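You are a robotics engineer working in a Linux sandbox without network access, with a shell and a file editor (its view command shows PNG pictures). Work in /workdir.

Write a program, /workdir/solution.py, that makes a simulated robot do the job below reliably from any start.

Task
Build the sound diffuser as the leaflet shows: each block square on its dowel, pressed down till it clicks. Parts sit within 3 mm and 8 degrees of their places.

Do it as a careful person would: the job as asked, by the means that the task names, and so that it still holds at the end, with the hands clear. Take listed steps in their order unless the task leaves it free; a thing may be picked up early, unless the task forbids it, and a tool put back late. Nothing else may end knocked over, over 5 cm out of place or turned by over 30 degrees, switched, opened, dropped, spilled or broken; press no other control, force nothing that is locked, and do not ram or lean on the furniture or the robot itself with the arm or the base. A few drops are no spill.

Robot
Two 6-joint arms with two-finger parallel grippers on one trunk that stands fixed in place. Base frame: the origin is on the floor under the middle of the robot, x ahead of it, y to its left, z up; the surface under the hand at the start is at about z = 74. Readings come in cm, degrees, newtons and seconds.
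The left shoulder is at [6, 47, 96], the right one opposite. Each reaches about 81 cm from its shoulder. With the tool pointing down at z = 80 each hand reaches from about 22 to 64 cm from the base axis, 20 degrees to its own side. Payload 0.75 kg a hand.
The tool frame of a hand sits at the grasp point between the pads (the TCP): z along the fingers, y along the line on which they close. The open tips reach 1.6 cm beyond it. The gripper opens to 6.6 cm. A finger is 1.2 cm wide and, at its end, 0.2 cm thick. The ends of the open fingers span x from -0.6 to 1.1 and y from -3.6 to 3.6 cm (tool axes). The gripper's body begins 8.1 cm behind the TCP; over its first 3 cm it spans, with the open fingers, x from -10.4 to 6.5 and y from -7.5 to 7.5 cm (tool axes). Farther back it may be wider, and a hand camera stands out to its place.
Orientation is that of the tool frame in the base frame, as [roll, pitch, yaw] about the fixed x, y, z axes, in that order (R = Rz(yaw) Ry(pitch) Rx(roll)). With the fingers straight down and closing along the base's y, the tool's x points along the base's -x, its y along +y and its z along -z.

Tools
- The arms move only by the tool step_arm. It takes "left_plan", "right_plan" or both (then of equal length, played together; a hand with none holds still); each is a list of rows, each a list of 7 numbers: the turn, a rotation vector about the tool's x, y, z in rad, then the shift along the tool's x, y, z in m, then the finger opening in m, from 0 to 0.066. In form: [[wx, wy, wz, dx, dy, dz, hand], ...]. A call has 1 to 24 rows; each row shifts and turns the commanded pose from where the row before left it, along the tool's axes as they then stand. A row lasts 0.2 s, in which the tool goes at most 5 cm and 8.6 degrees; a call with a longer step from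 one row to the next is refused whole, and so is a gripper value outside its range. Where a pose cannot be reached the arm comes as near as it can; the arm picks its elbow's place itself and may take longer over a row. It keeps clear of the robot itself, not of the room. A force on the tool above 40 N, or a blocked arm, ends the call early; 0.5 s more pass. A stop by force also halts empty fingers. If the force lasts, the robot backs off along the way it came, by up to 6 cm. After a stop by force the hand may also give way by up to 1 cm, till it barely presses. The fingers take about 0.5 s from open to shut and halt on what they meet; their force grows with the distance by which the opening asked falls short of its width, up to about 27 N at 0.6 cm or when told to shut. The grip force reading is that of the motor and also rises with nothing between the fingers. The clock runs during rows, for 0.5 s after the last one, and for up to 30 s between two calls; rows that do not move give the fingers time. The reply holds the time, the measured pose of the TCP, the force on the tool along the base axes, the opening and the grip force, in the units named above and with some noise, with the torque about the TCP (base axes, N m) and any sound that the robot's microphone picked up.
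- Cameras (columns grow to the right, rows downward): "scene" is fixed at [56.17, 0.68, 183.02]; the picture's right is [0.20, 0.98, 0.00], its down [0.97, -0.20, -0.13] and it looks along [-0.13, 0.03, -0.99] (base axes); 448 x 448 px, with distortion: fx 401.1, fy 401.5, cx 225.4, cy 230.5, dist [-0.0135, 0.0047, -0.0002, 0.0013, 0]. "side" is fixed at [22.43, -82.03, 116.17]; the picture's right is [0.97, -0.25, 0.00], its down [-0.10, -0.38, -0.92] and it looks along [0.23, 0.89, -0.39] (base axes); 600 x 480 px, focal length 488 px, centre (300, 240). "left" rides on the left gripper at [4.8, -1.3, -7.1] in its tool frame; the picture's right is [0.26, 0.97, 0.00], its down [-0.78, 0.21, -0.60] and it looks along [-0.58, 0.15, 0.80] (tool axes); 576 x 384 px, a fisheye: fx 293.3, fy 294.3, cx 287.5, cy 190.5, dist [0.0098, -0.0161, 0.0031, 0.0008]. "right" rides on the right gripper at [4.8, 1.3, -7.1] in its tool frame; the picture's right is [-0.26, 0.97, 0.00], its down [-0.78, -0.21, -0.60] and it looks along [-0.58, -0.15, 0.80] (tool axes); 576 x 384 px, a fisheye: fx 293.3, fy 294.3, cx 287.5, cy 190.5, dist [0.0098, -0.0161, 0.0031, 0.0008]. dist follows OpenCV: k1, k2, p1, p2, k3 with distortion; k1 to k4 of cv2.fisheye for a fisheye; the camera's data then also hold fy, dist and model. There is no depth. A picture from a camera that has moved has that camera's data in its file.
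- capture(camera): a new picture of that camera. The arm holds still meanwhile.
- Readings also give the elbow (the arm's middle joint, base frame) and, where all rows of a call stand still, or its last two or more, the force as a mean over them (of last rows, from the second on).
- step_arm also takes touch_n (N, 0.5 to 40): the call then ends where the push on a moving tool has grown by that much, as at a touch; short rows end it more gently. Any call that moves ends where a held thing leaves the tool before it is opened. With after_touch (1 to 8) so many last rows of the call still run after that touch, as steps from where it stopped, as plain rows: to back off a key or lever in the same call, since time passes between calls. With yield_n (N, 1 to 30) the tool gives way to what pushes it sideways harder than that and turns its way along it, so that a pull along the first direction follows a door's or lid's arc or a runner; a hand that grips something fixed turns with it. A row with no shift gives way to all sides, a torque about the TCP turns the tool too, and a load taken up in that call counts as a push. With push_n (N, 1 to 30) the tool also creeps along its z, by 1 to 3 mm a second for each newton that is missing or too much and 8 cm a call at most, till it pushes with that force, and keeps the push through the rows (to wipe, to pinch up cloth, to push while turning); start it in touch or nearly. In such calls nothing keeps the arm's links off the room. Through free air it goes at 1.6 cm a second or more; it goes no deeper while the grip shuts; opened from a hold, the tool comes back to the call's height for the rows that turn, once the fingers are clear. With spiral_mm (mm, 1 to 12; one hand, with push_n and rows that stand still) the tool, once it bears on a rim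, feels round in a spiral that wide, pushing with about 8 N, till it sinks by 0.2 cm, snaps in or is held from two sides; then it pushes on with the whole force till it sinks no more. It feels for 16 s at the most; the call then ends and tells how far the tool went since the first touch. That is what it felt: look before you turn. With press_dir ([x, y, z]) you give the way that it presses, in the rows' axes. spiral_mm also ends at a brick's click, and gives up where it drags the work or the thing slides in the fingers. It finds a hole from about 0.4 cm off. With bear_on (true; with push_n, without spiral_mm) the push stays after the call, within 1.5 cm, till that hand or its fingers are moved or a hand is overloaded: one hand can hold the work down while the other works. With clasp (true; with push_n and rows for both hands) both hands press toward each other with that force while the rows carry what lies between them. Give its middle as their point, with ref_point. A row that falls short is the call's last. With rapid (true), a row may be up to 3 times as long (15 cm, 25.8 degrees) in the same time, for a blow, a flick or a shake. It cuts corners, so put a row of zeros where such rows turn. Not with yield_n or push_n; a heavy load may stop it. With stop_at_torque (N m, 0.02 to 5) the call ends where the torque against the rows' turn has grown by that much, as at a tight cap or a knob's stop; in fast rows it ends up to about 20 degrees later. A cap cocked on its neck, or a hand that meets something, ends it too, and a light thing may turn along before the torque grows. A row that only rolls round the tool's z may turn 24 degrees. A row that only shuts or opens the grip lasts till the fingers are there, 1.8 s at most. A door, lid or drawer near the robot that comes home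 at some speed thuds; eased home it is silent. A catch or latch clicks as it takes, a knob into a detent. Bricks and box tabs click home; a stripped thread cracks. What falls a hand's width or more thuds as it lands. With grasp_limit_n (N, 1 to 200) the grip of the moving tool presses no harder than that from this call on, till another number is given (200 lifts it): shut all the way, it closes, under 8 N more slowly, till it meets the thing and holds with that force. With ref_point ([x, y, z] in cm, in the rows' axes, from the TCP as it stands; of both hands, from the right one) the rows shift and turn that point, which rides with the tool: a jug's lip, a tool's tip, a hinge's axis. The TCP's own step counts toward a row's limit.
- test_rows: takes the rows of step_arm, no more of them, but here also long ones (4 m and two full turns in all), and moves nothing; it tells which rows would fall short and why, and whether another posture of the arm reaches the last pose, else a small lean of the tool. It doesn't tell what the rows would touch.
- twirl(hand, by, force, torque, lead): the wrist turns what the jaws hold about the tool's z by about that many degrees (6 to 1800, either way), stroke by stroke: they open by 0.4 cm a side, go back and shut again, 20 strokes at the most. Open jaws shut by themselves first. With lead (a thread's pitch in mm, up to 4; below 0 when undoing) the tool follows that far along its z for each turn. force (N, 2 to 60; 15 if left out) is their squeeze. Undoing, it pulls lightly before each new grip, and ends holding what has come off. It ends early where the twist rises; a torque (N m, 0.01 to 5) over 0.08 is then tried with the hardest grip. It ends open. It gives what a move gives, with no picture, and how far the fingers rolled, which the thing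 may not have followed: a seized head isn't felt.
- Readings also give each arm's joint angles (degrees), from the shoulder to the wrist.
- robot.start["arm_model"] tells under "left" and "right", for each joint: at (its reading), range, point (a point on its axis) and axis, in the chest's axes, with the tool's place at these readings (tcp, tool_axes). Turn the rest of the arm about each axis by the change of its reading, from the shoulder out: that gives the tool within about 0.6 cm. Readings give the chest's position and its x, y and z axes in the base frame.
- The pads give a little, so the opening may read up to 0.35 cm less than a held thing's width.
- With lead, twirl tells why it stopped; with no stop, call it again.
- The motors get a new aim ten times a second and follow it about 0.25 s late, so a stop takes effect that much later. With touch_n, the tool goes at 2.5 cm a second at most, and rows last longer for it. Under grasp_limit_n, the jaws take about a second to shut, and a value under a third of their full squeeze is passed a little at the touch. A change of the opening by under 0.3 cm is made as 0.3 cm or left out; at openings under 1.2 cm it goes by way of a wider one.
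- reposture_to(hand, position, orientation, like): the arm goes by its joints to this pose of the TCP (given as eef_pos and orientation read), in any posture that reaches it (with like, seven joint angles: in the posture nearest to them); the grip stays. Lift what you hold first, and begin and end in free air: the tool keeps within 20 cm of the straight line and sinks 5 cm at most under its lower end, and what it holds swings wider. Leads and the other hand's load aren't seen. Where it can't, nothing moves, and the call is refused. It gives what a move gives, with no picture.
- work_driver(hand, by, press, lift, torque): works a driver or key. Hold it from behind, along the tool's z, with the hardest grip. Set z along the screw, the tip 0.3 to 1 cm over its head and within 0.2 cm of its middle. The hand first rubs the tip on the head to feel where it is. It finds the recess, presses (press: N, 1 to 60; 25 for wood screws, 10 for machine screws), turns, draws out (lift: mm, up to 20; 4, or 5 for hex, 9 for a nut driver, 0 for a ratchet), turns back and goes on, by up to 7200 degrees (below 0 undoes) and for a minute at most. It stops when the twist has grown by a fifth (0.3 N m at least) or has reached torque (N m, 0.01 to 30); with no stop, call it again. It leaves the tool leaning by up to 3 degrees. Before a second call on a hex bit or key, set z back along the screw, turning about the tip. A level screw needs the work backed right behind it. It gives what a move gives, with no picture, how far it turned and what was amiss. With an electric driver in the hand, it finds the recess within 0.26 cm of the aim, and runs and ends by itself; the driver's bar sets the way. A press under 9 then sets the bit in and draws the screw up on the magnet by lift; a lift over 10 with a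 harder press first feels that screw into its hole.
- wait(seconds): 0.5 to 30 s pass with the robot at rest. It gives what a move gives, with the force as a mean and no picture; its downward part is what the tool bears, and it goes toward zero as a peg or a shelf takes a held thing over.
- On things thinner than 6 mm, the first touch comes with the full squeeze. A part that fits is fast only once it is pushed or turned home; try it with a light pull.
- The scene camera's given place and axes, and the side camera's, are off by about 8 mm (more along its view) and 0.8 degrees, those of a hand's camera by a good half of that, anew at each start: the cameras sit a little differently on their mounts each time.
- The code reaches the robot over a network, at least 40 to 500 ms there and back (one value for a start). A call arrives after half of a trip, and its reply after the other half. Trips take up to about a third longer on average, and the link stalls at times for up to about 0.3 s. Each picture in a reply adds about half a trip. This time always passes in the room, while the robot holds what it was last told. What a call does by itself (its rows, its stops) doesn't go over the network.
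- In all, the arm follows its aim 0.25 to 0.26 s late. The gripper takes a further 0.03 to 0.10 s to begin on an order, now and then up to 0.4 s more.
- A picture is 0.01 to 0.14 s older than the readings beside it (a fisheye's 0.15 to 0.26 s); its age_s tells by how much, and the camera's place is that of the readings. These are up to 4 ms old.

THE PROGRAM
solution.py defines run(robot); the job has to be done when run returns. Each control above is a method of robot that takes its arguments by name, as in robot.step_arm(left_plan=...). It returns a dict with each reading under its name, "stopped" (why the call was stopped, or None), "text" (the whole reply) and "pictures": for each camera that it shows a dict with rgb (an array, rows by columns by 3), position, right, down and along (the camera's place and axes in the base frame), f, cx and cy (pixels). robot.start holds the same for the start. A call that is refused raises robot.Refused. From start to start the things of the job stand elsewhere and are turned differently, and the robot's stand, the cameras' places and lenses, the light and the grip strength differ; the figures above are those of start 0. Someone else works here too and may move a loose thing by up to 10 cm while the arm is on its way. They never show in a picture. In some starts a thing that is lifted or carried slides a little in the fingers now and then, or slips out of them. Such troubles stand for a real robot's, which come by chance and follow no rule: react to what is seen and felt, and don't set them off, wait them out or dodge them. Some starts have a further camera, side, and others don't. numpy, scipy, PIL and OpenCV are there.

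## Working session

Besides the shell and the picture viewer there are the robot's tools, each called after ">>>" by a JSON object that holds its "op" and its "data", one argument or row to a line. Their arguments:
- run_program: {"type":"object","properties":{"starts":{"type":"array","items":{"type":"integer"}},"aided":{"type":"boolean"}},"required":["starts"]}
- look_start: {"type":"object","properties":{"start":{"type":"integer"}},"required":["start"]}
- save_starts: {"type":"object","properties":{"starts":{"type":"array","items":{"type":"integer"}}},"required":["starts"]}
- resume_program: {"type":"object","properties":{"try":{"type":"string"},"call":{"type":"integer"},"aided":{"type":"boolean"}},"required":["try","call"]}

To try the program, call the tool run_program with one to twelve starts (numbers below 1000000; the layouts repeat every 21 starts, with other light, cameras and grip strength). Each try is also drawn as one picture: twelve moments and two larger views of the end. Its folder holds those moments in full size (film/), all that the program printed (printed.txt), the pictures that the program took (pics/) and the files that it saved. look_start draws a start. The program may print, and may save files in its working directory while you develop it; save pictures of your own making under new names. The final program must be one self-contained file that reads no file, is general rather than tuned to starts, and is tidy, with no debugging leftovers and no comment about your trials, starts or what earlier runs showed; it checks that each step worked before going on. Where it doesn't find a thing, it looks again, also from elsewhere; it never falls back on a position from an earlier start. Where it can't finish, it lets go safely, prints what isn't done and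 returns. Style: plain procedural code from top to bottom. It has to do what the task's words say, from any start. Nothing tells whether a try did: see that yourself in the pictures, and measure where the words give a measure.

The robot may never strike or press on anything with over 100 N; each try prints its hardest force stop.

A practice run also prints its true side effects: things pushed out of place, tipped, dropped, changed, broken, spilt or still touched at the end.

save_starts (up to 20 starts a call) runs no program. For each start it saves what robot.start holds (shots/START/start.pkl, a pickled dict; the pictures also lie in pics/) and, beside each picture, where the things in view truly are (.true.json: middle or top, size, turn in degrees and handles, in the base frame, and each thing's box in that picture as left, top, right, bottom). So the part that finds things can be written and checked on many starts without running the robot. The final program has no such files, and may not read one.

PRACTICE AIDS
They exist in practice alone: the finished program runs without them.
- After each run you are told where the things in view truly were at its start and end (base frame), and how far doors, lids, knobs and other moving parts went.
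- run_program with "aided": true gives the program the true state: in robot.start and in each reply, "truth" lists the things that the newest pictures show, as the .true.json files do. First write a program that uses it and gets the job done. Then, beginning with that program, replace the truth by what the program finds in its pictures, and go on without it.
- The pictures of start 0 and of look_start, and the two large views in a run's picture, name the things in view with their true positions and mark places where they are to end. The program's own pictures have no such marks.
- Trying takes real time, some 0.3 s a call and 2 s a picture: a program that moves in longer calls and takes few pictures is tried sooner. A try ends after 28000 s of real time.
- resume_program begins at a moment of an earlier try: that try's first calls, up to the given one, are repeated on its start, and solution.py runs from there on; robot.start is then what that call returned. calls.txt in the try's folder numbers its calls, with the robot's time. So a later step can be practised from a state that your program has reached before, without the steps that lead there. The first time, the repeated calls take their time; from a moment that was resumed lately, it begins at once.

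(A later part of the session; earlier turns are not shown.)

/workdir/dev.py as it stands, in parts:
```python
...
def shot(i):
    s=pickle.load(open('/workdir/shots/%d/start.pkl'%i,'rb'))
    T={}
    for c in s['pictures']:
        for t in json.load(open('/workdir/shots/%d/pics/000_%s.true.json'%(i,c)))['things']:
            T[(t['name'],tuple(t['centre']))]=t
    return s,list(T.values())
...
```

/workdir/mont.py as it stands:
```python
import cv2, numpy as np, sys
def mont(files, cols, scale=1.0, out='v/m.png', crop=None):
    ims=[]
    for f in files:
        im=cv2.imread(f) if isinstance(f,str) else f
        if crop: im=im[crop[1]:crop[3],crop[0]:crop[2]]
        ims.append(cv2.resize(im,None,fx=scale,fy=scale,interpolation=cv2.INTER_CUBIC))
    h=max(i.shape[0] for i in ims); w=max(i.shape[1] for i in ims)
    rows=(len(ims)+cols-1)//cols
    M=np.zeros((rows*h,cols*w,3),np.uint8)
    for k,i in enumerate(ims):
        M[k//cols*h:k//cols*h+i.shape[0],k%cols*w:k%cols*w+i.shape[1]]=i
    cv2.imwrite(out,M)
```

```bash
cd /workdir; cat src/c_model.py src/d_vision.py
```

```text
# ---------------------------------------------------------------- the things of the job

SIDE = 4.0
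LENGTH = {"cream": 2.5, "orange": 5.0, "teal": 7.5, "brown": 10.0}
BOARD_SIDE, BOARD_THICK, PITCH = 19.0, 1.2, 4.2
DOWEL_RADIUS, DOWEL_HEIGHT = 0.38, 1.3
TABLE = 74.0

# The leaflet's view from above, hangers at the top; its steps go from the lowest blocks to the tallest.
PLAN = (("teal", "cream", "brown", "orange"),
        ("orange", "brown", None, "teal"),
        ("brown", "orange", "teal", "cream"),
        ("cream", "teal", "cream", "orange"))
CELLS = [(r, c) for r in range(4) for c in range(4) if PLAN[r][c]]

# One finger as two convex pieces: tool x, distance outward from its pad, tool z.
FINGER = (np.array([[0.85, 0, 1.6], [-0.05, 0, 1.6], [0.85, 0.25, 1.6], [2.1, 0.55, -3.3], [2.1, 2.4, -3.3],
                    [-1.5, 0.5, -5.3], [-1.5, 2.5, -5.3], [2.1, 2.6, -5.3]]),
          np.array([[2.1, 0.55, -3.3], [2.1, 2.6, -3.3], [3.0, 0.65, -4.0], [3.0, 2.7, -4.0], [3.2, 0.7, -4.9],
                    [3.2, 2.8, -4.9], [2.4, 0.7, -7.0], [2.4, 3.5, -7.0], [-1.5, 0.5, -5.3], [-1.7, 0.5, -7.5],
                    [-1.7, 3.5, -7.5]]))
TIP = np.array([0.85, 0.05, 1.6])


def make_block(kind, T):
    """A block's frame sits at its middle, with z from its hole to its top."""
    return {"kind": kind, "T": T, "half": np.array([SIDE, SIDE, LENGTH[kind]]) / 2}


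def make_board(T):
    """The board's frame sits at the middle of its plate, with x toward the hangers."""
    return {"kind": "board", "T": T, "half": np.array([BOARD_SIDE, BOARD_SIDE, BOARD_THICK]) / 2}


def dowel_foot(cell):
    return np.array([(1.5 - cell[0]) * PITCH, (1.5 - cell[1]) * PITCH, BOARD_THICK / 2])


def on_finger(points, side, opening):
    return (points + [0, opening / 2, 0]) * [1, side, 1]


def cast(origin, dirs, bodies):
    """Distance along each ray to the first body or the table, and that body's index (-1: none)."""
    with np.errstate(divide="ignore", invalid="ignore"):
        best = np.where(dirs[:, 2] < -1e-3, (TABLE - origin[2]) / dirs[:, 2], 1e4) + 0.3
        index = np.full(len(dirs), -1)
        for i, b in enumerate(bodies):
            R = b["T"][:3, :3]
            o, d = (origin - b["T"][:3, 3]) @ R, dirs @ R
            t1, t2 = (-b["half"] - o) / d, (b["half"] - o) / d
            near, far = np.minimum(t1, t2).max(1), np.maximum(t1, t2).min(1)
            hit = (near < far) & (near > 0) & (near < best)
            best[hit], index[hit] = near[hit], i
    return np.where(index < 0, best - 0.3, best), index


# ---------------------------------------------------------------- pictures: colours

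KINDS = ("other", "board", "cream", "orange", "teal", "brown")

# Lightness, redness and blueness (logarithms, against the table's grey): kind, share, mean, spread.
COLOURS = (
    ("other", 1.0, (0.0, 0.0, 0.0), (0.30, 0.035, 0.04)),
    ("other", 0.3, (0.12, -0.15, -0.08), (0.25, 0.05, 0.04)),
    ("other", 0.5, (-1.1, 0.0, 0.0), (0.5, 0.05, 0.06)),
    ("other", 0.2, (0.45, 0.0, -0.02), (0.2, 0.03, 0.04)),
    ("other", 0.05, (-0.2, 0.0, -0.1), (0.8, 0.4, 0.4)),
    ("board", 1.0, (0.2, 0.19, -0.28), (0.22, 0.06, 0.11)),
    ("board", 0.3, (-0.5, 0.24, -0.38), (0.35, 0.07, 0.13)),
    ("cream", 0.7, (0.48, 0.04, -0.15), (0.15, 0.035, 0.05)),
    ("cream", 0.4, (-0.1, 0.07, -0.24), (0.3, 0.035, 0.07)),
    ("orange", 1.0, (-0.05, 0.50, -0.42), (0.22, 0.11, 0.14)),
    ("orange", 0.7, (-0.7, 0.66, -0.55), (0.4, 0.16, 0.2)),
    ("teal", 1.0, (0.1, -0.52, 0.02), (0.25, 0.14, 0.05)),
    ("teal", 0.7, (-0.55, -0.7, 0.0), (0.4, 0.25, 0.07)),
    ("brown", 1.0, (-0.45, 0.2, -0.06), (0.22, 0.055, 0.05)),
    ("brown", 0.7, (-1.1, 0.27, -0.11), (0.35, 0.08, 0.08)),
)


def tones(rgb):
    v = np.log(rgb.astype(np.float32) + 6)
    return np.stack([v[..., 1], v[..., 0] - v[..., 1], v[..., 2] - v[..., 1]], -1)


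def table_tone(pic, cam):
    """The grey of the table top: the commonest dull colour where the table must be."""
    h, w = pic["rgb"].shape[:2]
    uv = np.stack(np.meshgrid(np.arange(2, w, 4), np.arange(2, h, 4)), -1).reshape(-1, 2)
    d = rays(pic, uv.astype(float)) @ cam[:3, :3].T
    P = cam[:3, 3] + d * ((TABLE - cam[2, 3]) / np.minimum(d[:, 2:], -1e-3))
    c = tones(cv2.blur(pic["rgb"], (3, 3)))[uv[:, 1], uv[:, 0]]
    dull = (c[:, 0] > 4.2) & (abs(c[:, 1] - 0.06) < 0.14) & (abs(c[:, 2] + 0.1) < 0.2)
    inside = dull & (abs(P[:, 0] - 44) < 17) & (abs(P[:, 1] - 12) < 36)
    c = c[inside] if inside.sum() > 50 else c[dull]
    some = c[::max(1, len(c) // 300)]
    close = (np.abs(some[:, None] - c[None]) < (0.25, 0.025, 0.03)).all(-1)
    return np.median(c[close[close.sum(1).argmax()]], 0)


def kind_maps(pic, grey):
    """For each pixel, how likely it shows each of KINDS."""
    t = tones(cv2.GaussianBlur(pic["rgb"].astype(np.float32), (0, 0), 0.7)) - np.float32(grey)
    p = np.full(t.shape[:2] + (len(KINDS),), 1e-6, np.float32)
    for kind, share, mean, spread in COLOURS:
        z = (t - np.float32(mean)) / np.float32(spread)
        z = np.einsum("ijk,ijk->ij", z, z)
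        p[..., KINDS.index(kind)] += np.float32(share / np.prod(spread)) / (1 + z / 8) ** 5.5
    return p / p.sum(-1, keepdims=True)


def finger_mask(pic, mount, opening):
    mask = np.zeros(pic["rgb"].shape[:2], np.uint8)
    share = np.linspace(0, 1, 5)[:, None, None, None]
    for side in (-1, 1):
        for piece in FINGER:
            P = on_finger(piece, side, opening)
            P = (P[:, None] * share + P[None] * (1 - share)).reshape(-1, 3)
            cv2.fillConvexPoly(mask, cv2.convexHull(np.int32(project(pic, apply(inv(mount), P)).round())), 1)
    v, u = np.indices(mask.shape)
    mask[np.hypot(u - pic["cx"], v - pic["cy"]) > 1.04 * pic["f"]] = 1
    return cv2.dilate(mask, np.ones((5, 5), np.uint8))


def make_view(pic, rig, mount, grey, opening=None):
    """A picture with the pose of what carries the camera (rig) and the camera's place on it (mount)."""
    mask = np.zeros(pic["rgb"].shape[:2], np.uint8) if opening is None else finger_mask(pic, mount, opening)
    soft = np.sqrt(cv2.GaussianBlur(pic["rgb"].astype(np.float32), (0, 0), 0.6) + 4)
    return {"pic": pic, "rig": rig, "mount": mount, "mask": mask, "soft": soft, "kinds": kind_maps(pic, grey)}


def pixels(view, P):
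    return project(view["pic"], apply(inv(view["rig"] @ view["mount"]), P))


def in_sight(view, uv, margin=2):
    h, w = view["mask"].shape
    ok = (uv[..., 0] >= margin) & (uv[..., 0] < w - 1 - margin) & (uv[..., 1] >= margin) & (uv[..., 1] < h - 1 - margin)
    u, v = np.clip(uv[..., 0] + 0.5, 0, w - 1).astype(int), np.clip(uv[..., 1] + 0.5, 0, h - 1).astype(int)
    return ok & (view["mask"][v, u] == 0)


def sample(image, uv):
    flat = uv.reshape(-1, 2).astype(np.float32)
    n = len(flat)
    grid = np.zeros((n // 512 + 1, 512, 2), np.float32)
    grid.reshape(-1, 2)[:n] = flat
    layers = image.reshape(image.shape[:2] + (-1,))
    out = [cv2.remap(np.ascontiguousarray(layers[..., i:i + 3]), grid, None, cv2.INTER_LINEAR,
                     borderMode=cv2.BORDER_REPLICATE).reshape(grid.shape[0] * 512, -1)[:n]
           for i in range(0, layers.shape[2], 3)]
    return np.concatenate(out, 1).reshape(uv.shape[:-1] + image.shape[2:])


def trace(view, uv, bodies):
    """What the model shows at these pixels: the points hit and their bodies."""
    cam = view["rig"] @ view["mount"]
    d = rays(view["pic"], uv) @ cam[:3, :3].T
    t, index = cast(cam[:3, 3], d, bodies)
    return cam[:3, 3] + d * t[:, None], index


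def kind_numbers(bodies):
    return np.array([KINDS.index(b["kind"]) if b["kind"] in KINDS else 0 for b in bodies] + [0])


# ---------------------------------------------------------------- pictures: fitting the model's edges

def box_edges(view, body, spacing):
    """Points along a box's edges that face the camera: place, direction, outward direction, whether outline."""
    eye = apply(inv(body["T"]), (view["rig"] @ view["mount"])[:3, 3])
    half, out = body["half"], []
    for a in range(3):
        i, j = (a + 1) % 3, (a + 2) % 3
        for si in (-1, 1):
            for sj in (-1, 1):
                lean = np.array([si * eye[i] - half[i], sj * eye[j] - half[j]])
                if lean.max() <= 0:
                    continue
                mid = np.zeros(3)
                mid[i], mid[j] = si * half[i], sj * half[j]
                scale = view["pic"]["f"] / np.linalg.norm(eye - mid)
                thin = lean / np.linalg.norm(eye - mid) * 2 * half[[j, i]] * scale
                if thin.min() > 0 and thin.min() < 3:
                    continue
                n = int(np.clip(2 * half[a] * scale / spacing, 2, 40))
                P = mid + np.outer((np.arange(n) + 0.5) / n * 1.8 - 0.9, np.eye(3)[a] * half[a])
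                outward = np.sign(mid)
                out.append(np.c_[P, np.tile(np.r_[np.eye(3)[a], outward, lean.min() <= 0], (n, 1))])
    return np.concatenate(out) if out else np.zeros((0, 10))


def dowel_edges(view, board):
    eye = apply(inv(board["T"]), (view["rig"] @ view["mount"])[:3, 3])
    out = []
    for cell in CELLS:
        foot = dowel_foot(cell)
        if view["pic"]["f"] * DOWEL_RADIUS / np.linalg.norm(eye - foot) < 2.5:
            continue
        toward = np.arctan2(*(eye - foot)[1::-1])
        for a in toward + np.arange(8) * np.pi / 4:
            n = np.array([np.cos(a), np.sin(a), 0])
            out.append(np.r_[foot + DOWEL_RADIUS * n + DOWEL_HEIGHT * EZ, np.cross(EZ, n), n, 2])
        if np.hypot(*(eye - foot)[:2]) > 0.45 * eye[2]:
            for a in (toward - np.pi / 2, toward + np.pi / 2):
                n = np.array([np.cos(a), np.sin(a), 0])
                out += [np.r_[foot + DOWEL_RADIUS * n + z * DOWEL_HEIGHT * EZ, EZ, n, 3] for z in (0.35, 0.7)]
    return np.array(out).reshape(-1, 10)


def visible_edges(view, bodies, chosen, spacing):
    """The chosen bodies' edge points that nothing hides, with the kinds expected on their two sides."""
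    cam = view["rig"] @ view["mount"]
    local, owner = [np.zeros((0, 10))], []
    for i in chosen:
        e = box_edges(view, bodies[i], spacing)
        if bodies[i]["kind"] == "board":
            e = np.r_[e, dowel_edges(view, bodies[i])]
        local.append(e)
        owner += [i] * len(e)
    local, owner = np.concatenate(local), np.array(owner, int)
    T = np.array([b["T"] for b in bodies])[owner]
    P = np.einsum("nij,nj->ni", T[:, :3, :3], local[:, :3]) + T[:, :3, 3]
    uv = pixels(view, P)
    keep = in_sight(view, uv, 3) & ((P - cam[:3, 3]) @ cam[:3, 2] > 1)
    local, owner, T, P, uv = local[keep], owner[keep], T[keep], P[keep], uv[keep]
    along = unit(pixels(view, P + 0.01 * np.einsum("nij,nj->ni", T[:, :3, :3], local[:, 3:6])) - uv)
    normal = along[:, ::-1] * [1, -1]
    outward = pixels(view, P + 0.01 * np.einsum("nij,nj->ni", T[:, :3, :3], local[:, 6:9])) - uv
    normal *= np.where((outward * normal).sum(1) < 0, -1, 1)[:, None]
    distance = np.linalg.norm(P - cam[:3, 3], axis=1)
    keep = np.ones(len(P), bool)
    behind = []
    for step in (-2.5, 0.0, 2.5):
        Q, index = trace(view, uv + step * normal, bodies)
        nearer = np.linalg.norm(Q - cam[:3, 3], axis=1) < distance - 0.25
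        keep &= ~(nearer & (index != owner) & (index >= 0)) & in_sight(view, uv + step * normal)
        behind.append(index)
    kinds = kind_numbers(bodies)
    edges = {"local": local[:, :3], "type": local[:, 9], "owner": owner, "uv": uv, "normal": normal,
             "inside": kinds[owner], "outside": kinds[behind[2]], "clear": (behind[2] < 0) | (behind[2] == owner)}
    return {k: v[keep] for k, v in edges.items()}


def edge_strengths(view, edges, reach):
    """How much each place along an edge point's normal looks like that edge."""
    steps = np.arange(-reach - 3, reach + 4)
    line = edges["uv"][:, None] + steps[None, :, None] * edges["normal"][:, None]
    side = edges["normal"][:, None, ::-1] * [1, -1] * np.where(edges["type"] < 2, 1.3, 0.5)[:, None, None]
    colour = sample(view["soft"], np.stack([line - side, line, line + side])).mean(0)
    change = colour[:, 4:-2] - colour[:, 2:-4]
    light = change.mean(-1)
    strength = np.sqrt(light ** 2 + 6 * ((change - light[..., None]) ** 2).mean(-1))
    kinds = sample(view["kinds"], line)
    own = np.take_along_axis(kinds, edges["inside"][:, None, None], 2)[..., 0]
    inner, outer = np.maximum(own[:, :-6], own[:, 1:-5]), np.minimum(own[:, 6:], own[:, 5:-1])
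    outline = ((edges["type"] == 1) & (edges["outside"] != edges["inside"]))[:, None]
    likely = np.where(outline, (0.1 + inner) * (1.1 - outer), (0.1 + inner) * (0.1 + np.maximum(own[:, 6:], own[:, 5:-1])))
    likely = np.where((edges["type"] == 3)[:, None] & (light < 0), 0, likely)
    seen = in_sight(view, line)
    return strength, likely * (seen[:, :-6] & seen[:, 3:-3] & seen[:, 6:])


def find_edges(view, edges, reach):
    """The offset of the best picture edge along each normal, and a weight for it."""
    strength, likely = edge_strengths(view, edges, reach + 1)
    peak = (strength[:, 1:-1] >= strength[:, :-2]) & (strength[:, 1:-1] > strength[:, 2:])
    steps = np.arange(-reach, reach + 1)
    quality = peak * likely[:, 1:-1] * strength[:, 1:-1] ** 2 / (strength[:, 1:-1] ** 2 + 0.5 ** 2)
    k = (quality * np.sqrt(strength[:, 1:-1]) * np.exp(-(steps / reach) ** 2)).argmax(1)
    n = np.arange(len(k))
    a, b, c = strength[n, k], strength[n, k + 1], strength[n, k + 2]
    return steps[k] + np.clip(0.5 * (a - c) / np.minimum(a - 2 * b + c, -1e-6), -0.5, 0.5), np.minimum(quality[n, k], 1)


def spread(shift, turn):
    """Covariance of a pose from its spreads (cm and degrees; one number or three each)."""
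    return np.diag(np.r_[np.ones(3) * shift, np.ones(3) * turn * RAD] ** 2 + 1e-10)


def fit(view, bodies, rig_cov, free, chosen=None, held=None, reaches=(10, 7, 5, 3, 2, 2), start=None):
    """Move the rig and the free bodies (index: covariance) till the model's edges lie on the picture's.

    A held body rides with the rig. Returns the covariances afterward, and for each body how many
    of its edge points were in sight and how many were found."""
    chosen = [i for i, b in enumerate(bodies) if b["kind"] in KINDS] if chosen is None else chosen
    order = list(free)
    prior = np.zeros((6 + 6 * len(order),) * 2)
    for k, cov in enumerate([rig_cov] + [free[i] for i in order]):
        prior[6 * k:6 * k + 6, 6 * k:6 * k + 6] = np.linalg.inv(cov)
    rig0, poses0 = view["rig"], [b["T"] for b in bodies]
    x = np.zeros(len(prior))
    if start is not None:
        x[:6] = gap(rig0, start)
    slot = np.full(len(bodies), -1)
    slot[order] = np.arange(len(order))

    def settle():
        view["rig"] = nudged(rig0, x[:6])
        for i, b in enumerate(bodies):
            b["T"] = nudged(poses0[i], x[6 + 6 * slot[i]:12 + 6 * slot[i]]) if slot[i] >= 0 else poses0[i]
            if i == held:
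                b["T"] = view["rig"] @ inv(rig0) @ b["T"]

    settle()
    H = prior
    for reach in reaches:
        edges = visible_edges(view, bodies, chosen, 6)
        owner, normal = edges["owner"], edges["normal"]
        if len(owner) == 0:
            return np.linalg.inv(prior), np.zeros((len(bodies), 2))
        offset, weight = find_edges(view, edges, reach)
        goal = edges["uv"] + offset[:, None] * normal
        weight *= np.where(edges["type"] == 0, 0.5, 1.0)
        for _ in range(3):
            T = np.array([b["T"] for b in bodies])[owner]
            P = np.einsum("nij,nj->ni", T[:, :3, :3], edges["local"]) + T[:, :3, 3]
            uv = pixels(view, P)
            miss = ((goal - uv) * normal).sum(1)
            g = np.stack([((pixels(view, P + 1e-3 * e) - uv) * normal).sum(1) / 1e-3 for e in np.eye(3)], 1)
            J = np.zeros((len(P), len(x)))
            J[:, :6] = -np.c_[g, np.cross(P - view["rig"][:3, 3], g)] * (owner != held)[:, None]
            own = np.c_[g, np.cross(P - T[:, :3, 3], g)]
            for k, i in enumerate(order):
                J[owner == i, 6 + 6 * k:12 + 6 * k] = own[owner == i]
            noise = max(0.9, reach / 3)
            w = weight / (1 + (miss / (0.3 * reach)) ** 2) / noise ** 2
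            H = prior + J.T @ (J * w[:, None])
            x += np.linalg.solve(H, J.T @ (w * miss) - prior @ x)
            settle()
    good = (abs(miss) < 1.2) & (weight > 0.1)
    view["edges"] = (uv, goal, good)
    return np.linalg.inv(H), np.stack([np.bincount(owner, None, len(bodies)), np.bincount(owner, good, len(bodies))], 1)


def rough_rig(view, bodies, cov, held=None, rounds=5):
    """The rig's pose at which the model's colours best cover the picture's, by a shrinking random search."""
    rng = np.random.default_rng(0)
    h, w = view["mask"].shape
    uv = np.stack(np.meshgrid(np.arange(4, w, 8), np.arange(4, h, 8)), -1).reshape(-1, 2).astype(float)
    rig0, best = view["rig"], np.zeros(6)
    root, info = np.linalg.cholesky(cov), np.linalg.inv(cov)
    others = [b for i, b in enumerate(bodies) if i != held]
    blind = view["mask"].astype(np.float32)
    if held is not None:
        hidden = (trace(view, uv, bodies)[1] == held).reshape(h // 8, -1).astype(np.float32)
        blind = np.maximum(blind, cv2.dilate(cv2.resize(hidden, (w, h)), np.ones((7, 7))))
    gain = np.log((view["kinds"] + 0.1) / (view["kinds"][..., :1] + 0.1)) * (1 - blind[..., None])
    for k in range(rounds):
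        moved = dict(view, rig=nudged(rig0, best))
        P, index = trace(moved, uv, others)
        kind = kind_numbers(others)[index]
        P, kind = P[kind > 0], kind[kind > 0]
        if len(P) < 5:
            break
        share = np.where(kind == 1, 0.4, 1.0)
        smooth = cv2.blur(gain, (1 + 2 * max(0, 4 - k),) * 2)
        tries = best + np.r_[np.zeros((1, 6)), rng.normal(size=(120, 6)) @ root.T * 0.55 ** k]
        cams = np.array([inv(nudged(rig0, d) @ view["mount"]) for d in tries])
        at = project(view["pic"], P @ cams[:, :3, :3].transpose(0, 2, 1) + cams[:, None, :3, 3]).round().astype(int)
        value = smooth[at[..., 1].clip(0, h - 1), at[..., 0].clip(0, w - 1), kind] @ share
        best = tries[np.argmax(value - 2 * np.einsum("ni,ij,nj->n", tries, info, tries))]
    return nudged(rig0, best)


def find_mount(pics, mount, opening):
    """The hand camera's true place, from where the two fingertips show in pictures of different ground."""
    light = cv2.GaussianBlur(np.max([p["rgb"].max(-1) for p in pics], 0).astype(np.float32), (0, 0), 0.7)
    light = cv2.resize(light, None, fx=4, fy=4, interpolation=cv2.INTER_LINEAR)
    pic, A, b = pics[0], [np.eye(3) * 0.03], [mount[:3, 3] * 0.03]
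    for side in (-1, 1):
        tip = on_finger(TIP, side, opening)
        uv = project(pic, apply(inv(mount), tip))
        ahead = unit(project(pic, apply(inv(mount), tip + [0.2, -0.15 * side, 1])) - uv)
        corner = np.int32((uv - 36) * 4)
        patch = light[corner[1]:corner[1] + 288, corner[0]:corner[0] + 288]
        low, high = np.percentile(patch, (8, 60))
        _, label, stats, _ = cv2.connectedComponentsWithStats(np.uint8(patch < low + min(0.4 * (high - low), 45)))
        v, u = np.nonzero(label == 1 + stats[1:, cv2.CC_STAT_AREA].argmax())
        found = (np.c_[u, v] + corner + 0.5) / 4 - 0.5
        found = found[np.argsort(found @ ahead)[-6:]].mean(0) + 1.5 * ahead
        d = mount[:3, :3] @ rays(pic, found)
        A.append(np.eye(3) - np.outer(d, d))
        b.append(A[-1] @ tip)
    return frame(mount[:3, :3], np.linalg.lstsq(np.concatenate(A), np.concatenate(b), rcond=None)[0])
```

```bash
cd /workdir; cat ebase.py dev.py t2.py; cat e3.py
```

```text
import pickle
LOG=[]
def setup(robot):
    for h in HANDS:
        a=ARMS[h]=learn_arm(robot.start,h);a['cmd']=read_pose(robot.start,h);a['q']=inverse(a,a['cmd'])[0]
        a['lag']=np.zeros(6);a['bias']=np.array([0,.55,0,0,0.1,0])*RAD;a['band']=np.array([.16,1.05,.42,.23,.25,.36])*RAD;a['open']=6.6
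def play(robot,a,path,op=None,tag='',**kw):
    rows=[];h=a['name']
    if op is not None:a['open']=op
    for B in path:
        D=inv(a['cmd'])@B
        rows.append([*map(float,rotvec(D[:3,:3])),*map(float,D[:3,3]/100),a['open']/100]);a['cmd']=B
    while rows:
        r=robot.step_arm(**{h+'_plan':rows[:24]},**kw);rows=rows[24:]
    a['T']=read_pose(r,h);a['q']=inverse(a,a['T'])[0];a['r']=r
    LOG.append(dict(h=h,tag=tag,qc=inverse(a,a['cmd'])[0],q=a['q'],r=r,lag=a['lag'].copy()))
    return r
def follow(robot,a,Q,op=None,rest=0,tag='',learn=True):
    q=a['q'];C=[]
    for n in Q:
        a['lag']=np.clip(a['lag']+(n-q)/(.05*RAD),-1,1);q=n
        C.append(n-a['bias']+a['band']*a['lag'])
    P=list(forward(a,np.array(C)))
    r=play(robot,a,P+[P[-1]]*rest,op,tag)
    LOG[-1]['goal']=q
    if learn: a['bias']=np.where(abs(a['lag'])>.99,a['q']-C[-1]+a['band']*a['lag'],a['bias'])
    return r
def jline(a,q1,sp=3.0,ang=6.):
    q0=a['q'];n=1
    while True:
        Q=q0+(q1-q0)*np.linspace(0,1,n+1)[:,None];P=forward(a,Q)
        g=np.array([gap(P[i],P[i+1]) for i in range(n)])
        if np.linalg.norm(g[:,:3],axis=1).max()<sp and np.linalg.norm(g[:,3:],axis=1).max()<ang*RAD and abs(q1-q0).max()/n<10*RAD: return Q[1:]
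        n+=1
def cline(a,T,sp=1.0):
    g=gap(a['T'],T);n=int(max(np.linalg.norm(g[:3])/sp,np.linalg.norm(g[3:])/(4*RAD)))+1
    return inverse(a,np.array([nudged(a['T'],g*k/n) for k in range(1,n+1)]))[0]
def err(a,T):
    g=gap(T,a['T']);return np.round(np.r_[g[:3]*10,g[3:]/RAD],1)
import pickle, json, glob, numpy as np, cv2
from mont import mont
def load_src(G):
    for f in sorted(glob.glob('/workdir/src/*.py')):
        exec(compile(open(f).read(),f,'exec'),G)
def shot(i):
    s=pickle.load(open('/workdir/shots/%d/start.pkl'%i,'rb'))
    T={}
    for c in s['pictures']:
        for t in json.load(open('/workdir/shots/%d/pics/000_%s.true.json'%(i,c)))['things']:
            T[(t['name'],tuple(t['centre']))]=t
    return s,list(T.values())
def true_pose(t):
    from scipy.spatial.transform import Rotation as R
    T=np.eye(4);T[:3,3]=t['centre']
    if t['tilt']>45:
        T[:3,:3]=R.from_euler('ZY',[t['yaw'],t['tilt']],degrees=True).as_matrix()
    else:
        T[:3,:3]=R.from_euler('z',t['yaw'],degrees=True).as_matrix()
    return T
np.set_printoptions(precision=2,suppress=True,linewidth=160)
def draw(view,scale=2,G=None):
    im=cv2.resize(view['pic']['rgb'][...,::-1],None,fx=scale,fy=scale,interpolation=cv2.INTER_CUBIC)
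    c,_=cv2.findContours(view['mask'],cv2.RETR_LIST,cv2.CHAIN_APPROX_NONE)
    for k in c: cv2.polylines(im,[np.int32((k+.5)*scale)],True,(255,120,0),1)
    if 'edges' in view:
        for uv,g,ok in zip(*view['edges']):
            cv2.circle(im,tuple(np.int32(((uv+.5)*scale-.5)*16)),16,(0,255,0) if ok else (0,0,255),-1,cv2.LINE_AA,4)
    return im
KC=np.array([[60,60,60],[0,140,200],[200,255,255],[0,60,255],[200,200,0],[200,0,160]])
def kinds_img(view): return (view['kinds']@KC).astype(np.uint8)
def truth_bodies(T,G):
    B=[]
    for t in T:
        k=t['name'].split()[0]
        if k=='diffuser':
            R=G['rz'](np.radians(t['yaw']+90.));B.insert(0,G['make_board'](G['frame'](R,np.array(t['centre'])+R@[-1.2,0,0])))
        else:
            P=true_pose(t)
            if k=='cream' and abs(P[2,3]-75.2)<.11: P[2,3]=75.25
            B.append(G['make_block'](k,P))
    return B
from dev import *
load_src(globals())
R=pickle.load(open('armerr.pkl','rb'))
def jac(arm,q):
    T=forward(arm,q);return np.array([gap(T,forward(arm,q+1e-5*e))/1e-5 for e in np.eye(6)]).T
def grav(arm,q):
    def U(q):
        e,w,T=links(arm,q);return e[2]*.8+w[2]*.7+apply(T,[-1,0,-10])[2]*.8
    return np.array([(U(q+1e-5*e)-U(q))/1e-5 for e in np.eye(6)])/10
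W=np.r_[1,1,1,15,15,15]
for (st,h),L in R.items():
    arm=learn_arm(shot(st)[0],h)
    qc=np.array([inverse(arm,l['cmd'])[0] for l in L]);dirs=np.sign(np.diff(np.r_[qc[:1],qc],axis=0))
    k=[i for i,l in enumerate(L) if l['sup'][1]/l['sup'][0]>.75 and i>0]
    q=np.array([inverse(arm,l['rig'])[0] for l in L])
    g=np.array([gap(l['rig'],l['true']) for l in L])
    G=np.array([grav(arm,a) for a in q])
    print(st,h)
    for j in range(6):
        A=np.c_[np.ones(len(k)),dirs[k,j],G[k,j]];y=(q-qc)[k,j]/RAD;c=np.linalg.lstsq(A,y,rcond=1e-3)[0];print('  track j%d'%j,c,'res %.2f'%(y-A@c).std(),end='')
    print()
    for name in ('b','bm','bmg','bmgd','bmgdw'):
        def feat(i):
            J=jac(arm,q[i]);Rm=L[i]['rig'][:3,:3];F=[J*2*RAD]
            if 'm' in name: F.append(np.block([[Rm*.15,np.zeros((3,3))],[np.zeros((3,3)),Rm*.5*RAD]]))
            if 'g' in name: F.append(J*G[i]*np.array([1,.2,.3,2,2,2])*RAD)
            if 'd' in name: F.append(J*dirs[i]*.2*RAD)
            if 'w' in name:
                p=L[i]['rig'][:3,3]-arm['shoulder'];F.append(np.block([[np.eye(3)*.3,np.cross(np.eye(3),p).T*.3*RAD],[np.zeros((3,3)),np.eye(3)*.3*RAD]]))
            return np.concatenate(F,1)*W[:,None]/.07
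        F=np.array([feat(i) for i in k]);y=g[k]*W/.07
        def sol(F,y):
            A=F.reshape(-1,F.shape[2]);return np.linalg.solve(A.T@A+np.eye(A.shape[1]),A.T@y.ravel())
        e=np.array([y[i]-F[i]@sol(np.delete(F,i,0),np.delete(y,i,0)) for i in range(len(k))])*.07/W;e[:,3:]/=RAD
        print('   ',name.ljust(6),'LOO rms',np.sqrt((e**2).mean(0)))
    print('   ',sol(F,y))
def run(robot):
    setup(robot);rng=np.random.default_rng(0);out=open('out.txt','w')
    a=ARMS['right'];follow(robot,a,jline(a,inverse(a,pointing([25,-50,105]))[0]))
    a=ARMS['left']
    for p,hd,tl in (([44,14,90],0,0),([55,2,90],0,38),([52,2,90],-90,-35),([48,10,90],-90,20)):
        T=pointing(p,hd*RAD,tl*RAD) if tl>=0 else pointing(p,hd*RAD,-tl*RAD,np.pi*.97)
        follow(robot,a,jline(a,inverse(a,shifted(T,[0,0,4]))[0]),tag='far');print('far',err(a,shifted(T,[0,0,4])),file=out)
        follow(robot,a,cline(a,T),tag='down');print('down',err(a,T),file=out)
        for k in range(7):
            T=nudged(T,np.r_[rng.normal(size=2)*.15,-.6 if k<4 else 0,rng.normal(size=3)*.5*RAD])
            follow(robot,a,cline(a,T),tag='step',rest=k%2*2);print('step',k,err(a,T),end=' ',file=out)
            follow(robot,a,cline(a,T),tag='fix',rest=k%2*2);print('fix',err(a,T),end=' ',file=out)
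            play(robot,a,[a['cmd']],tag='rest');print('rest',err(a,T),file=out)
        follow(robot,a,cline(a,shifted(T,[0,0,8]),2),tag='up');print('up',err(a,shifted(T,[0,0,8])),file=out)
    for p,hd,tl in (([38,26,75.6],0,0),([54,33,75.6],-20,25)):
        T=pointing(p,hd*RAD,tl*RAD)
        follow(robot,a,jline(a,inverse(a,shifted(T,[0,0,12]))[0]),op=0)
        follow(robot,a,cline(a,shifted(T,[0,0,1])));C=a['cmd']
        for k in range(12):
            r=play(robot,a,[shifted(C,[0,0,-.4*(k+1)])]*3,tag='press');print('press',.4*(k+1),err(a,T),r['left_contact_force'],r['left_ft_torque'],np.round((LOG[-1]['q']-LOG[-1]['qc'])/RAD,1),r['stopped'],file=out)
            if r['stopped']:break
        r=robot.step_arm(left_plan=[[0,0,0,*(a['cmd'][:3,:3].T@[0,0,.03]),0]]*4)
        r=robot.reposture_to(hand='left',position=list(np.array(p)+[0,0,8]),orientation=list(Rotation.from_matrix(T[:3,:3]).as_euler('xyz',degrees=True)))
        a['cmd']=shifted(T,[0,0,8]);a['T']=read_pose(r,'left');a['q']=inverse(a,a['T'])[0];print('repo',err(a,a['cmd']),file=out)
        follow(robot,a,cline(a,shifted(T,[0,0,.5])));print('dn',err(a,T),file=out)
        for n in (10,20,30):
            r=play(robot,a,[a['cmd']]*10,push_n=n,press_dir=list(T[:3,:3].T@[0,0,-1.]));print('push',n,err(a,T),r['left_contact_force'],r['stopped'],[x for x in r['text'].split('\n') if not x.startswith(('left_','right_','chest'))],file=out)
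        r=play(robot,a,[shifted(a['cmd'],[0,0,2*k]) for k in range(1,6)]);print('after',err(a,a['cmd']),file=out)
        r=robot.reposture_to(hand='left',position=list(np.array(p)+[0,0,12]),orientation=list(Rotation.from_matrix(T[:3,:3]).as_euler('xyz',degrees=True)))
        a['cmd']=shifted(T,[0,0,12]);a['T']=read_pose(r,'left');a['q']=inverse(a,a['T'])[0];print('repo',err(a,a['cmd']),file=out)
    pickle.dump(LOG,open('log.pkl','wb'))
```

View /workdir/start0/pics/000_scene.png

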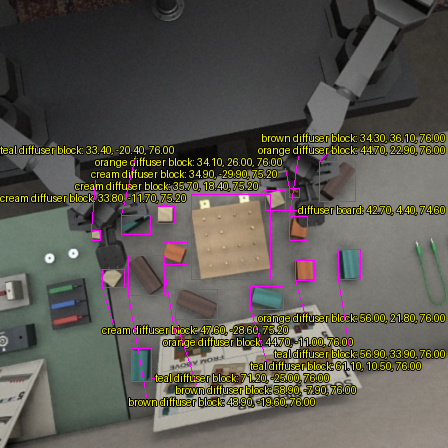

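```bash
cd /workdir; python3 -c "
from dev import *
for i in (2,4,8):
    s,T=shot(i)
    print(i)
    for t in T: print('  ',t['name'],t['centre'],t['yaw'],t['tilt'],t.get('size'))
print(T[0]); print(T[-1])
print(np.degrees(np.array(s['arm_model']['left']['range'])*np.pi/180))
"; cat runs/006_start2/out.txt | tail -60 | cut -c1-260
```

```text
2
   diffuser board [49.5, 7.0, 74.6] -90.0 0 [19.0, 21.4, 1.2]
   cream diffuser block [31.3, 5.2, 75.2] -10.0 0 [4.0, 4.0, 2.5]
   cream diffuser block [30.7, -14.0, 75.2] 176.0 0 [4.0, 4.0, 2.5]
   cream diffuser block [50.6, -7.4, 75.2] 155.0 0 [4.0, 4.0, 2.5]
   cream diffuser block [33.7, -2.5, 75.2] -3.0 0 [4.0, 4.0, 2.5]
   orange diffuser block [37.1, 35.8, 76.0] 161.0 90 [4.0, 4.0, 5.0]
   orange diffuser block [33.5, 17.8, 76.0] 105.0 90 [4.0, 4.0, 5.0]
   orange diffuser block [56.0, 41.8, 76.0] -21.0 90 [4.0, 4.0, 5.0]
   orange diffuser block [58.7, -13.8, 76.0] -21.0 90 [4.0, 4.0, 5.0]
   teal diffuser block [59.9, 22.7, 76.0] 73.0 90 [4.0, 4.0, 7.5]
   teal diffuser block [39.4, -19.6, 76.0] 18.0 90 [4.0, 4.0, 7.5]
   teal diffuser block [44.7, 41.4, 76.0] 83.0 90 [4.0, 4.0, 7.5]
   teal diffuser block [40.1, -11.3, 76.0] -155.0 90 [4.0, 4.0, 7.5]
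   brown diffuser block [48.1, 25.0, 76.0] -39.0 90 [4.0, 4.0, 10.0]
   brown diffuser block [62.8, 34.4, 76.0] 172.0 90 [4.0, 4.0, 10.0]
   brown diffuser block [59.2, -25.7, 76.0] 106.0 90 [4.0, 4.0, 10.0]
4
   diffuser board [49.5, 7.0, 74.6] -90.0 0 [19.0, 21.4, 1.2]
   cream diffuser block [48.7, 33.0, 75.2] 120.0 0 [4.0, 4.0, 2.5]
   cream diffuser block [57.0, -10.9, 75.2] -152.0 0 [4.0, 4.0, 2.5]
   cream diffuser block [32.5, 6.8, 75.2] 57.0 0 [4.0, 4.0, 2.5]
   cream diffuser block [43.8, -8.6, 75.2] -127.0 0 [4.0, 4.0, 2.5]
   orange diffuser block [39.7, 30.8, 76.0] 151.0 90 [4.0, 4.0, 5.0]
   orange diffuser block [32.0, 14.7, 76.0] -124.0 90 [4.0, 4.0, 5.0]
   orange diffuser block [31.5, 39.4, 76.0] 30.0 90 [4.0, 4.0, 5.0]
   orange diffuser block [32.4, -4.9, 76.0] -18.0 90 [4.0, 4.0, 5.0]
   teal diffuser block [48.0, 21.7, 77.7] -95.0 0 [4.0, 4.0, 7.5]
   teal diffuser block [47.0, -20.0, 76.0] -150.0 90 [4.0, 4.0, 7.5]
   teal diffuser block [39.5, 22.8, 76.0] 155.0 90 [4.0, 4.0, 7.5]
   teal diffuser block [35.0, -14.7, 76.0] 19.0 90 [4.0, 4.0, 7.5]
   brown diffuser block [58.5, 28.1, 76.0] 156.0 90 [4.0, 4.0, 10.0]
   brown diffuser block [60.5, 40.2, 76.0] -124.0 90 [4.0, 4.0, 10.0]
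   brown diffuser block [58.5, -18.3, 76.0] 2.0 90 [4.0, 4.0, 10.0]
8
   diffuser board [51.2, 6.9, 74.6] -84.0 0 [19.0, 21.4, 1.2]
   cream diffuser block [30.9, 36.5, 75.2] 123.0 0 [4.0, 4.0, 2.5]
   cream diffuser block [32.5, 3.3, 75.2] 5.0 0 [4.0, 4.0, 2.5]
   cream diffuser block [35.8, -17.6, 75.2] -101.0 0 [4.0, 4.0, 2.5]
   cream diffuser block [32.3, 10.4, 75.2] -91.0 0 [4.0, 4.0, 2.5]
   orange diffuser block [58.2, 28.6, 76.0] 16.0 90 [4.0, 4.0, 5.0]
   orange diffuser block [48.6, 24.0, 76.5] -93.0 0 [4.0, 4.0, 5.0]
   orange diffuser block [56.4, 37.3, 76.0] -177.0 90 [4.0, 4.0, 5.0]
   orange diffuser block [73.8, -19.5, 76.0] 53.0 90 [4.0, 4.0, 5.0]
   teal diffuser block [35.2, 25.0, 76.0] 16.0 90 [4.0, 4.0, 7.5]
   teal diffuser block [35.4, -9.5, 76.0] 126.0 90 [4.0, 4.0, 7.5]
   teal diffuser block [47.6, 32.6, 76.0] -34.0 90 [4.0, 4.0, 7.5]
   teal diffuser block [48.1, -19.7, 76.0] -60.0 90 [4.0, 4.0, 7.5]
   brown diffuser block [45.1, 40.5, 76.0] -36.0 90 [4.0, 4.0, 10.0]
   brown diffuser block [66.4, 43.6, 76.0] -141.0 90 [4.0, 4.0, 10.0]
   brown diffuser block [50.5, -9.9, 76.0] 17.0 90 [4.0, 4.0, 10.0]
{'name': 'diffuser board', 'centre': [51.2, 6.9, 74.6], 'size': [19.0, 21.4, 1.2], 'yaw': -84.0, 'tilt': 0, 'foot_top_z': [74.0, 75.2], 'box': [260, 256, 391, 323]}
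{'name': 'brown diffuser block', 'centre': [50.5, -9.9, 76.0], 'size': [4.0, 4.0, 10.0], 'yaw': 17.0, 'tilt': 90, 'foot_top_z': [74.0, 78.0], 'box': [319, 302, 383, 349]}
[[-175.  175.]
 [-104.   70.]
 [   0.    0.]
 [   2.  178.]
 [-175.  175.]
 [-105.  126.]
 [-175.  175.]]
step 6 [ 1.  -0.7  1.3 -0.2 -0.2  0. ] fix [ 0.1  0.1 -1.2 -0.2 -0.2  0.2] rest [-0.   0.4 -1.5 -0.1 -0.1  0.2]
up [ 1.9  0.3 -2.1 -0.1 -0.5  0.2]
far [-1.3  0.2  1.4  0.1  0.5  0.2]
down [ 0.5 -1.3 -3.9  0.1 -0.3 -0.2]
step 0 [-0.4  0.3  2.8  0.1  0.1  0.5] fix [ 0.4  0.1 -3.5  0.1  0.2 -0.3] rest [ 0.2  0.6 -5.5  0.2  0.3 -0.4]
step 1 [-0.6  0.7 -4.8  0.4  0.1 -0.1] fix [-1.3 -1.1  3.3 -0.4  0.  -0.3] rest [-1.2 -1.2  3.8 -0.5 -0.1 -0.4]
step 2 [ 0.6 -1.   4.8 -0.3 -0.2 -0.1] fix [ 0.7  0.7 -3.7  0.2  0.   0.1] rest [ 0.6  1.4 -5.8  0.4  0.   0.2]
step 3 [-0.5  0.2  0.2 -0.   0.  -0.2] fix [ 0.4 -0.1  3.4 -0.2 -0.1  0.1] rest [ 0.5 -0.1  3.5 -0.2 -0.2  0.1]
step 4 [ 0.7  0.9 -2.3  0.   0.1  0.2] fix [ 0.2  0.7 -2.1  0.5  0.2 -0.4] rest [ 0.2  0.4 -1.8  0.5  0.1 -0.4]
step 5 [ 0.4 -0.3  4.3 -0.6 -0.5  0.6] fix [-0.8 -1.7  0.3  0.1  0.3 -0.4] rest [-0.7 -1.7  0.4  0.1  0.3 -0.4]
step 6 [-0.6  1.7 -8.4  0.7  0.4 -0.1] fix [ 0.2  0.9  0.1 -0.2 -0.   0.2] rest [ 0.2  0.7  1.2 -0.3 -0.1  0.3]
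up [-1.5  0.8  6.  -0.9 -0.7  0.1]
far [ 4.5 -6.1 -2.3 -0.1 -1.1 -2.7]
down [-0.4  0.1  0.6 -0.3 -0.2 -0.3]
step 0 [0.6 0.3 1.6 0.3 0.  0.4] fix [-1.1 -1.2  0.6 -0.3  0.1 -0.2] rest [-1.3 -1.1 -0.4 -0.3  0.1 -0.2]
step 1 [ 0.2  1.  -2.3  0.3  0.1  0.2] fix [-1.4 -1.   0.4 -0.2 -0.  -0.5] rest [-1.4 -1.2  1.3 -0.3 -0.1 -0.6]
step 2 [ 0.1 -0.9  5.  -0.4 -0.4  0. ] fix [ 1.   0.8  1.7  0.4 -0.2  0.3] rest [ 1.2  0.8  1.7  0.4 -0.2  0.3]
step 3 [ 0.7  0.7 -0.6 -0.1  0.5  0.5] fix [-1.   1.2 -4.   0.2  0.1 -0.2] rest [-1.1  1.2 -3.8  0.2  0.1 -0.2]
step 4 [ 0.2 -1.1 -2.   0.1  0.4 -0. ] fix [ 0.3  0.3 -0.4  0.   0.   0.2] rest [ 0.1  0.7  0.1  0.  -0.1  0.3]
step 5 [-0.3 -0.9  3.5 -0.2 -0.2 -0. ] fix [ 0.2 -0.6  3.7 -0.4 -0.3 -0.1] rest [ 0.3 -0.9  3.6 -0.4 -0.3 -0.1]
step 6 [ 0.   1.6 -4.5  0.4  0.4  0.3] fix [ 0.8 -0.  -2.  -0.1 -0.   0.4] rest [ 0.8 -0.2 -0.6 -0.1 -0.1  0.3]
up [ 1.2 -0.1 -0.7 -0.  -0.3  0.6]
far [-1.9 -0.8  2.8  0.   0.2 -0.5]
down [-0.3 -1.6  4.9 -0.6 -0.4 -0.3]
step 0 [ 1.3  1.3  0.3  0.2 -0.1  0.2] fix [-0.6 -0.8 -1.6 -0.2 -0.  -0.1] rest [-0.8 -0.9 -1.9 -0.1 -0.  -0.1]
step 1 [-0.3 -0.9  0.8 -0.2  0.2  0.2] fix [ 0.5  0.5 -0.1  0.2 -0.2 -0.4] rest [ 0.5  0.7 -0.4  0.2 -0.2 -0.3]
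step 2 [ 0.   0.1 -0.9 -0.1  0.1  0.7] fix [ 0.1  1.4  0.1  0.5  0.  -0.4] rest [ 0.3  1.2  0.3  0.5 -0.  -0.5]
step 3 [ 0.  -0.6  0.1 -0.1 -0.   0. ] fix [ 0.5  0.  -1.  -0.2 -0.   0. ] rest [ 0.5  0.2 -1.2 -0.2 -0.   0. ]
step 4 [-0.9 -0.6 -1.1  0.1  0.2  0.5] fix [ 0.1 -1.   1.  -0.4  0.  -0.5] rest [ 0.4 -1.   1.8 -0.5 -0.1 -0.4]
step 5 [ 1.2  1.   0.9  0.2 -0.4  0.3] fix [-1.  -0.8 -1.1 -0.1  0.3 -0.4] rest [-0.9 -0.9 -1.  -0.1  0.3 -0.4]
step 6 [-0.2  0.6 -5.1  0.1  0.3  0.4] fix [-0.9  0.8  0.6  0.3  0.1 -0.3] rest [-0.5  0.7  1.1  0.4 -0.  -0.4]
up [-0.7  0.   0.7  0.1 -0.4  0. ]
press 0.4 [ 0.   1.3  6.4 -0.2 -0.1  0.4] [-0.5, -0.8, 2.1] [0.07, 0.07, 0.01] [ 0.  -0.9 -0.4  0.3  0.1 -0.4] None
press 0.8 [-0.1  1.8  2.3 -0.2 -0.   0.4] [0.7, -0.7, 1.7] [0.07, 0.09, 0.0] [-0.1 -0.9 -0.3  0.4  0.1 -0.5] None
press 1.2000000000000002 [-0.2  2.1  0.5 -0.2 -0.   0.4] [-3.7, 1.8, 13.1] [0.05, 0.23, -0.01] [-0.1 -1.2 -0.2  0.4  0.4 -0.6] None
press 1.6 [-0.1  2.1  0.4 -0.2 -0.   0.3] [-6.7, 4.1, 22.3] [0.14, 0.39, -0.07] [-0.1 -1.8 -0.2  0.4  1.  -0.7] None
press 2.0 [ 0.   2.1  0.3 -0.2 -0.1  0.3] [-10.9, 6.3, 32.3] [0.2, 0.59, -0.02] [-0.1 -2.5 -0.1  0.3  1.5 -0.6] None
press 2.4000000000000004 [-0.3  3.6  0.7  0.   0.   0.2] [-0.3, 0.2, 1.1] [0.02, 0.11, -0.02] [-0.2 -3.2  0.   0.1  2.2 -0.6] stopped in row 3 (left hand): the force on the tool passed its limit at 44 N (the readings are from after the stop); the commanded pos
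repo [0.2 1.1 0.4 0.1 0.  0.1]
dn [-5.3  2.1  0.1  0.8  1.   0.1]
push 10 [-5.2  2.1  0.1  0.6  1.1 -0.3] [-0.9, 1.8, 13.5] None ['clock: 167.2', "left joints allow a turn about the tool's z of: [210.0, -140.0]", 'stops so far: 1, the hardest at 44 N']
push 20 [-5.2  2.   0.   0.5  1.  -0.3] [-3.3, 4.5, 19.5] None ['clock: 170.1', "left joints allow a turn about the tool's z of: [210.0, -140.0]", 'stops so far: 1, the hardest at 44 N']
push 30 [-5.2  2.1  0.1  0.6  1.  -0.3] [-3.3, 2.3, 8.9] stopped in row 5 (left hand): the force on the tool passed its limit at 45 N (the readings are from after the stop); the commanded pose is now the measured one ['clock: 171.8', "left joints allow a turn 
after [-3.4  4.4 -8.3  0.9  1.1 -0.1]
repo [ -6.6   3.7 -18.    1.4   2.2  -0.2]
press 0.4 [ 1.   1.3  5.8  0.3 -0.1 -0.2] [-2.3, 1.4, 1.3] [0.01, 0.1, 0.02] [-0.   0.3  0.3 -0.8  0.3  0.7] None
press 0.8 [ 1.1  1.1  2.2  0.3 -0.1 -0.2] [-2.4, 1.0, 2.4] [0.01, 0.13, -0.05] [-0.   0.2  0.3 -0.7  0.4  0.6] None
press 1.2000000000000002 [ 2.1  0.8  2.1  0.2 -0.5 -0.1] [-5.5, 2.2, 8.9] [0.09, 0.21, -0.06] [ 0.  -0.3  0.4 -1.   0.4  1. ] None
press 1.6 [ 2.9  0.3  1.9  0.1 -0.8 -0.2] [-10.7, 3.5, 14.5] [0.1, 0.33, -0.01] [ 0.  -0.8  0.4 -0.9  0.5  0.8] None
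press 2.0 [ 4.   0.1  1.8 -0.  -1.1 -0.2] [-14.5, 5.1, 21.0] [0.09, 0.39, -0.03] [-0.  -1.2  0.5 -0.9  0.7  0.8] None
press 2.4000000000000004 [ 5.2 -0.1  1.6 -0.1 -1.4 -0.2] [-17.2, 5.2, 24.6] [0.15, 0.44, -0.07] [-0.  -1.7  0.5 -0.7  0.7  0.6] None
press 2.8000000000000003 [ 6.3 -0.7  1.7 -0.2 -1.8 -0.3] [-19.6, 6.9, 29.1] [0.15, 0.53, -0.02] [ 0.  -2.2  0.6 -1.   0.7  0.9] None
press 3.2 [ 7.2 -0.9  2.2 -0.4 -2.1 -0.3] [-1.5, -0.1, 4.1] [0.03, 0.14, -0.04] [-0.1 -2.8  0.7 -0.5  0.9  0.4] stopped in row 3 (left hand): the force on the tool passed its limit at 40 N (the readings are from after the stop); the commanded pose is now the m
repo [-1.   0.2 -1.   0.1  0.4 -0.3]
dn [ 0.8 -1.2  6.6 -0.3 -0.1 -0.1]
push 10 [ 3.3 -1.9  2.1 -0.6 -0.8 -0. ] [-8.7, 2.6, 9.7] None ['clock: 200.9', "left joints allow a turn about the tool's z of: [160.0, -190.0]", 'stops so far: 3, the hardest at 45 N']
push 20 [ 5.6 -2.4  2.  -0.7 -1.2 -0. ] [-14.4, 4.5, 21.0] None ['clock: 203.8', "left joints allow a turn about the tool's z of: [160.0, -190.0]", 'stops so far: 3, the hardest at 45 N']
push 30 [ 9.  -3.5  2.2 -1.1 -2.2 -0.1] [-3.4, 2.0, 6.5] stopped in row 7 (left hand): the force on the tool passed its limit at 40 N (the readings are from after the stop); the commanded pose is now the measured one ['clock: 206.0', "left joints allow a turn 
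after [ -6.    1.4 -25.7  -0.2   0.6  -0.2]
repo [ -8.    3.  -25.6   0.9   2.8  -0.1]
```

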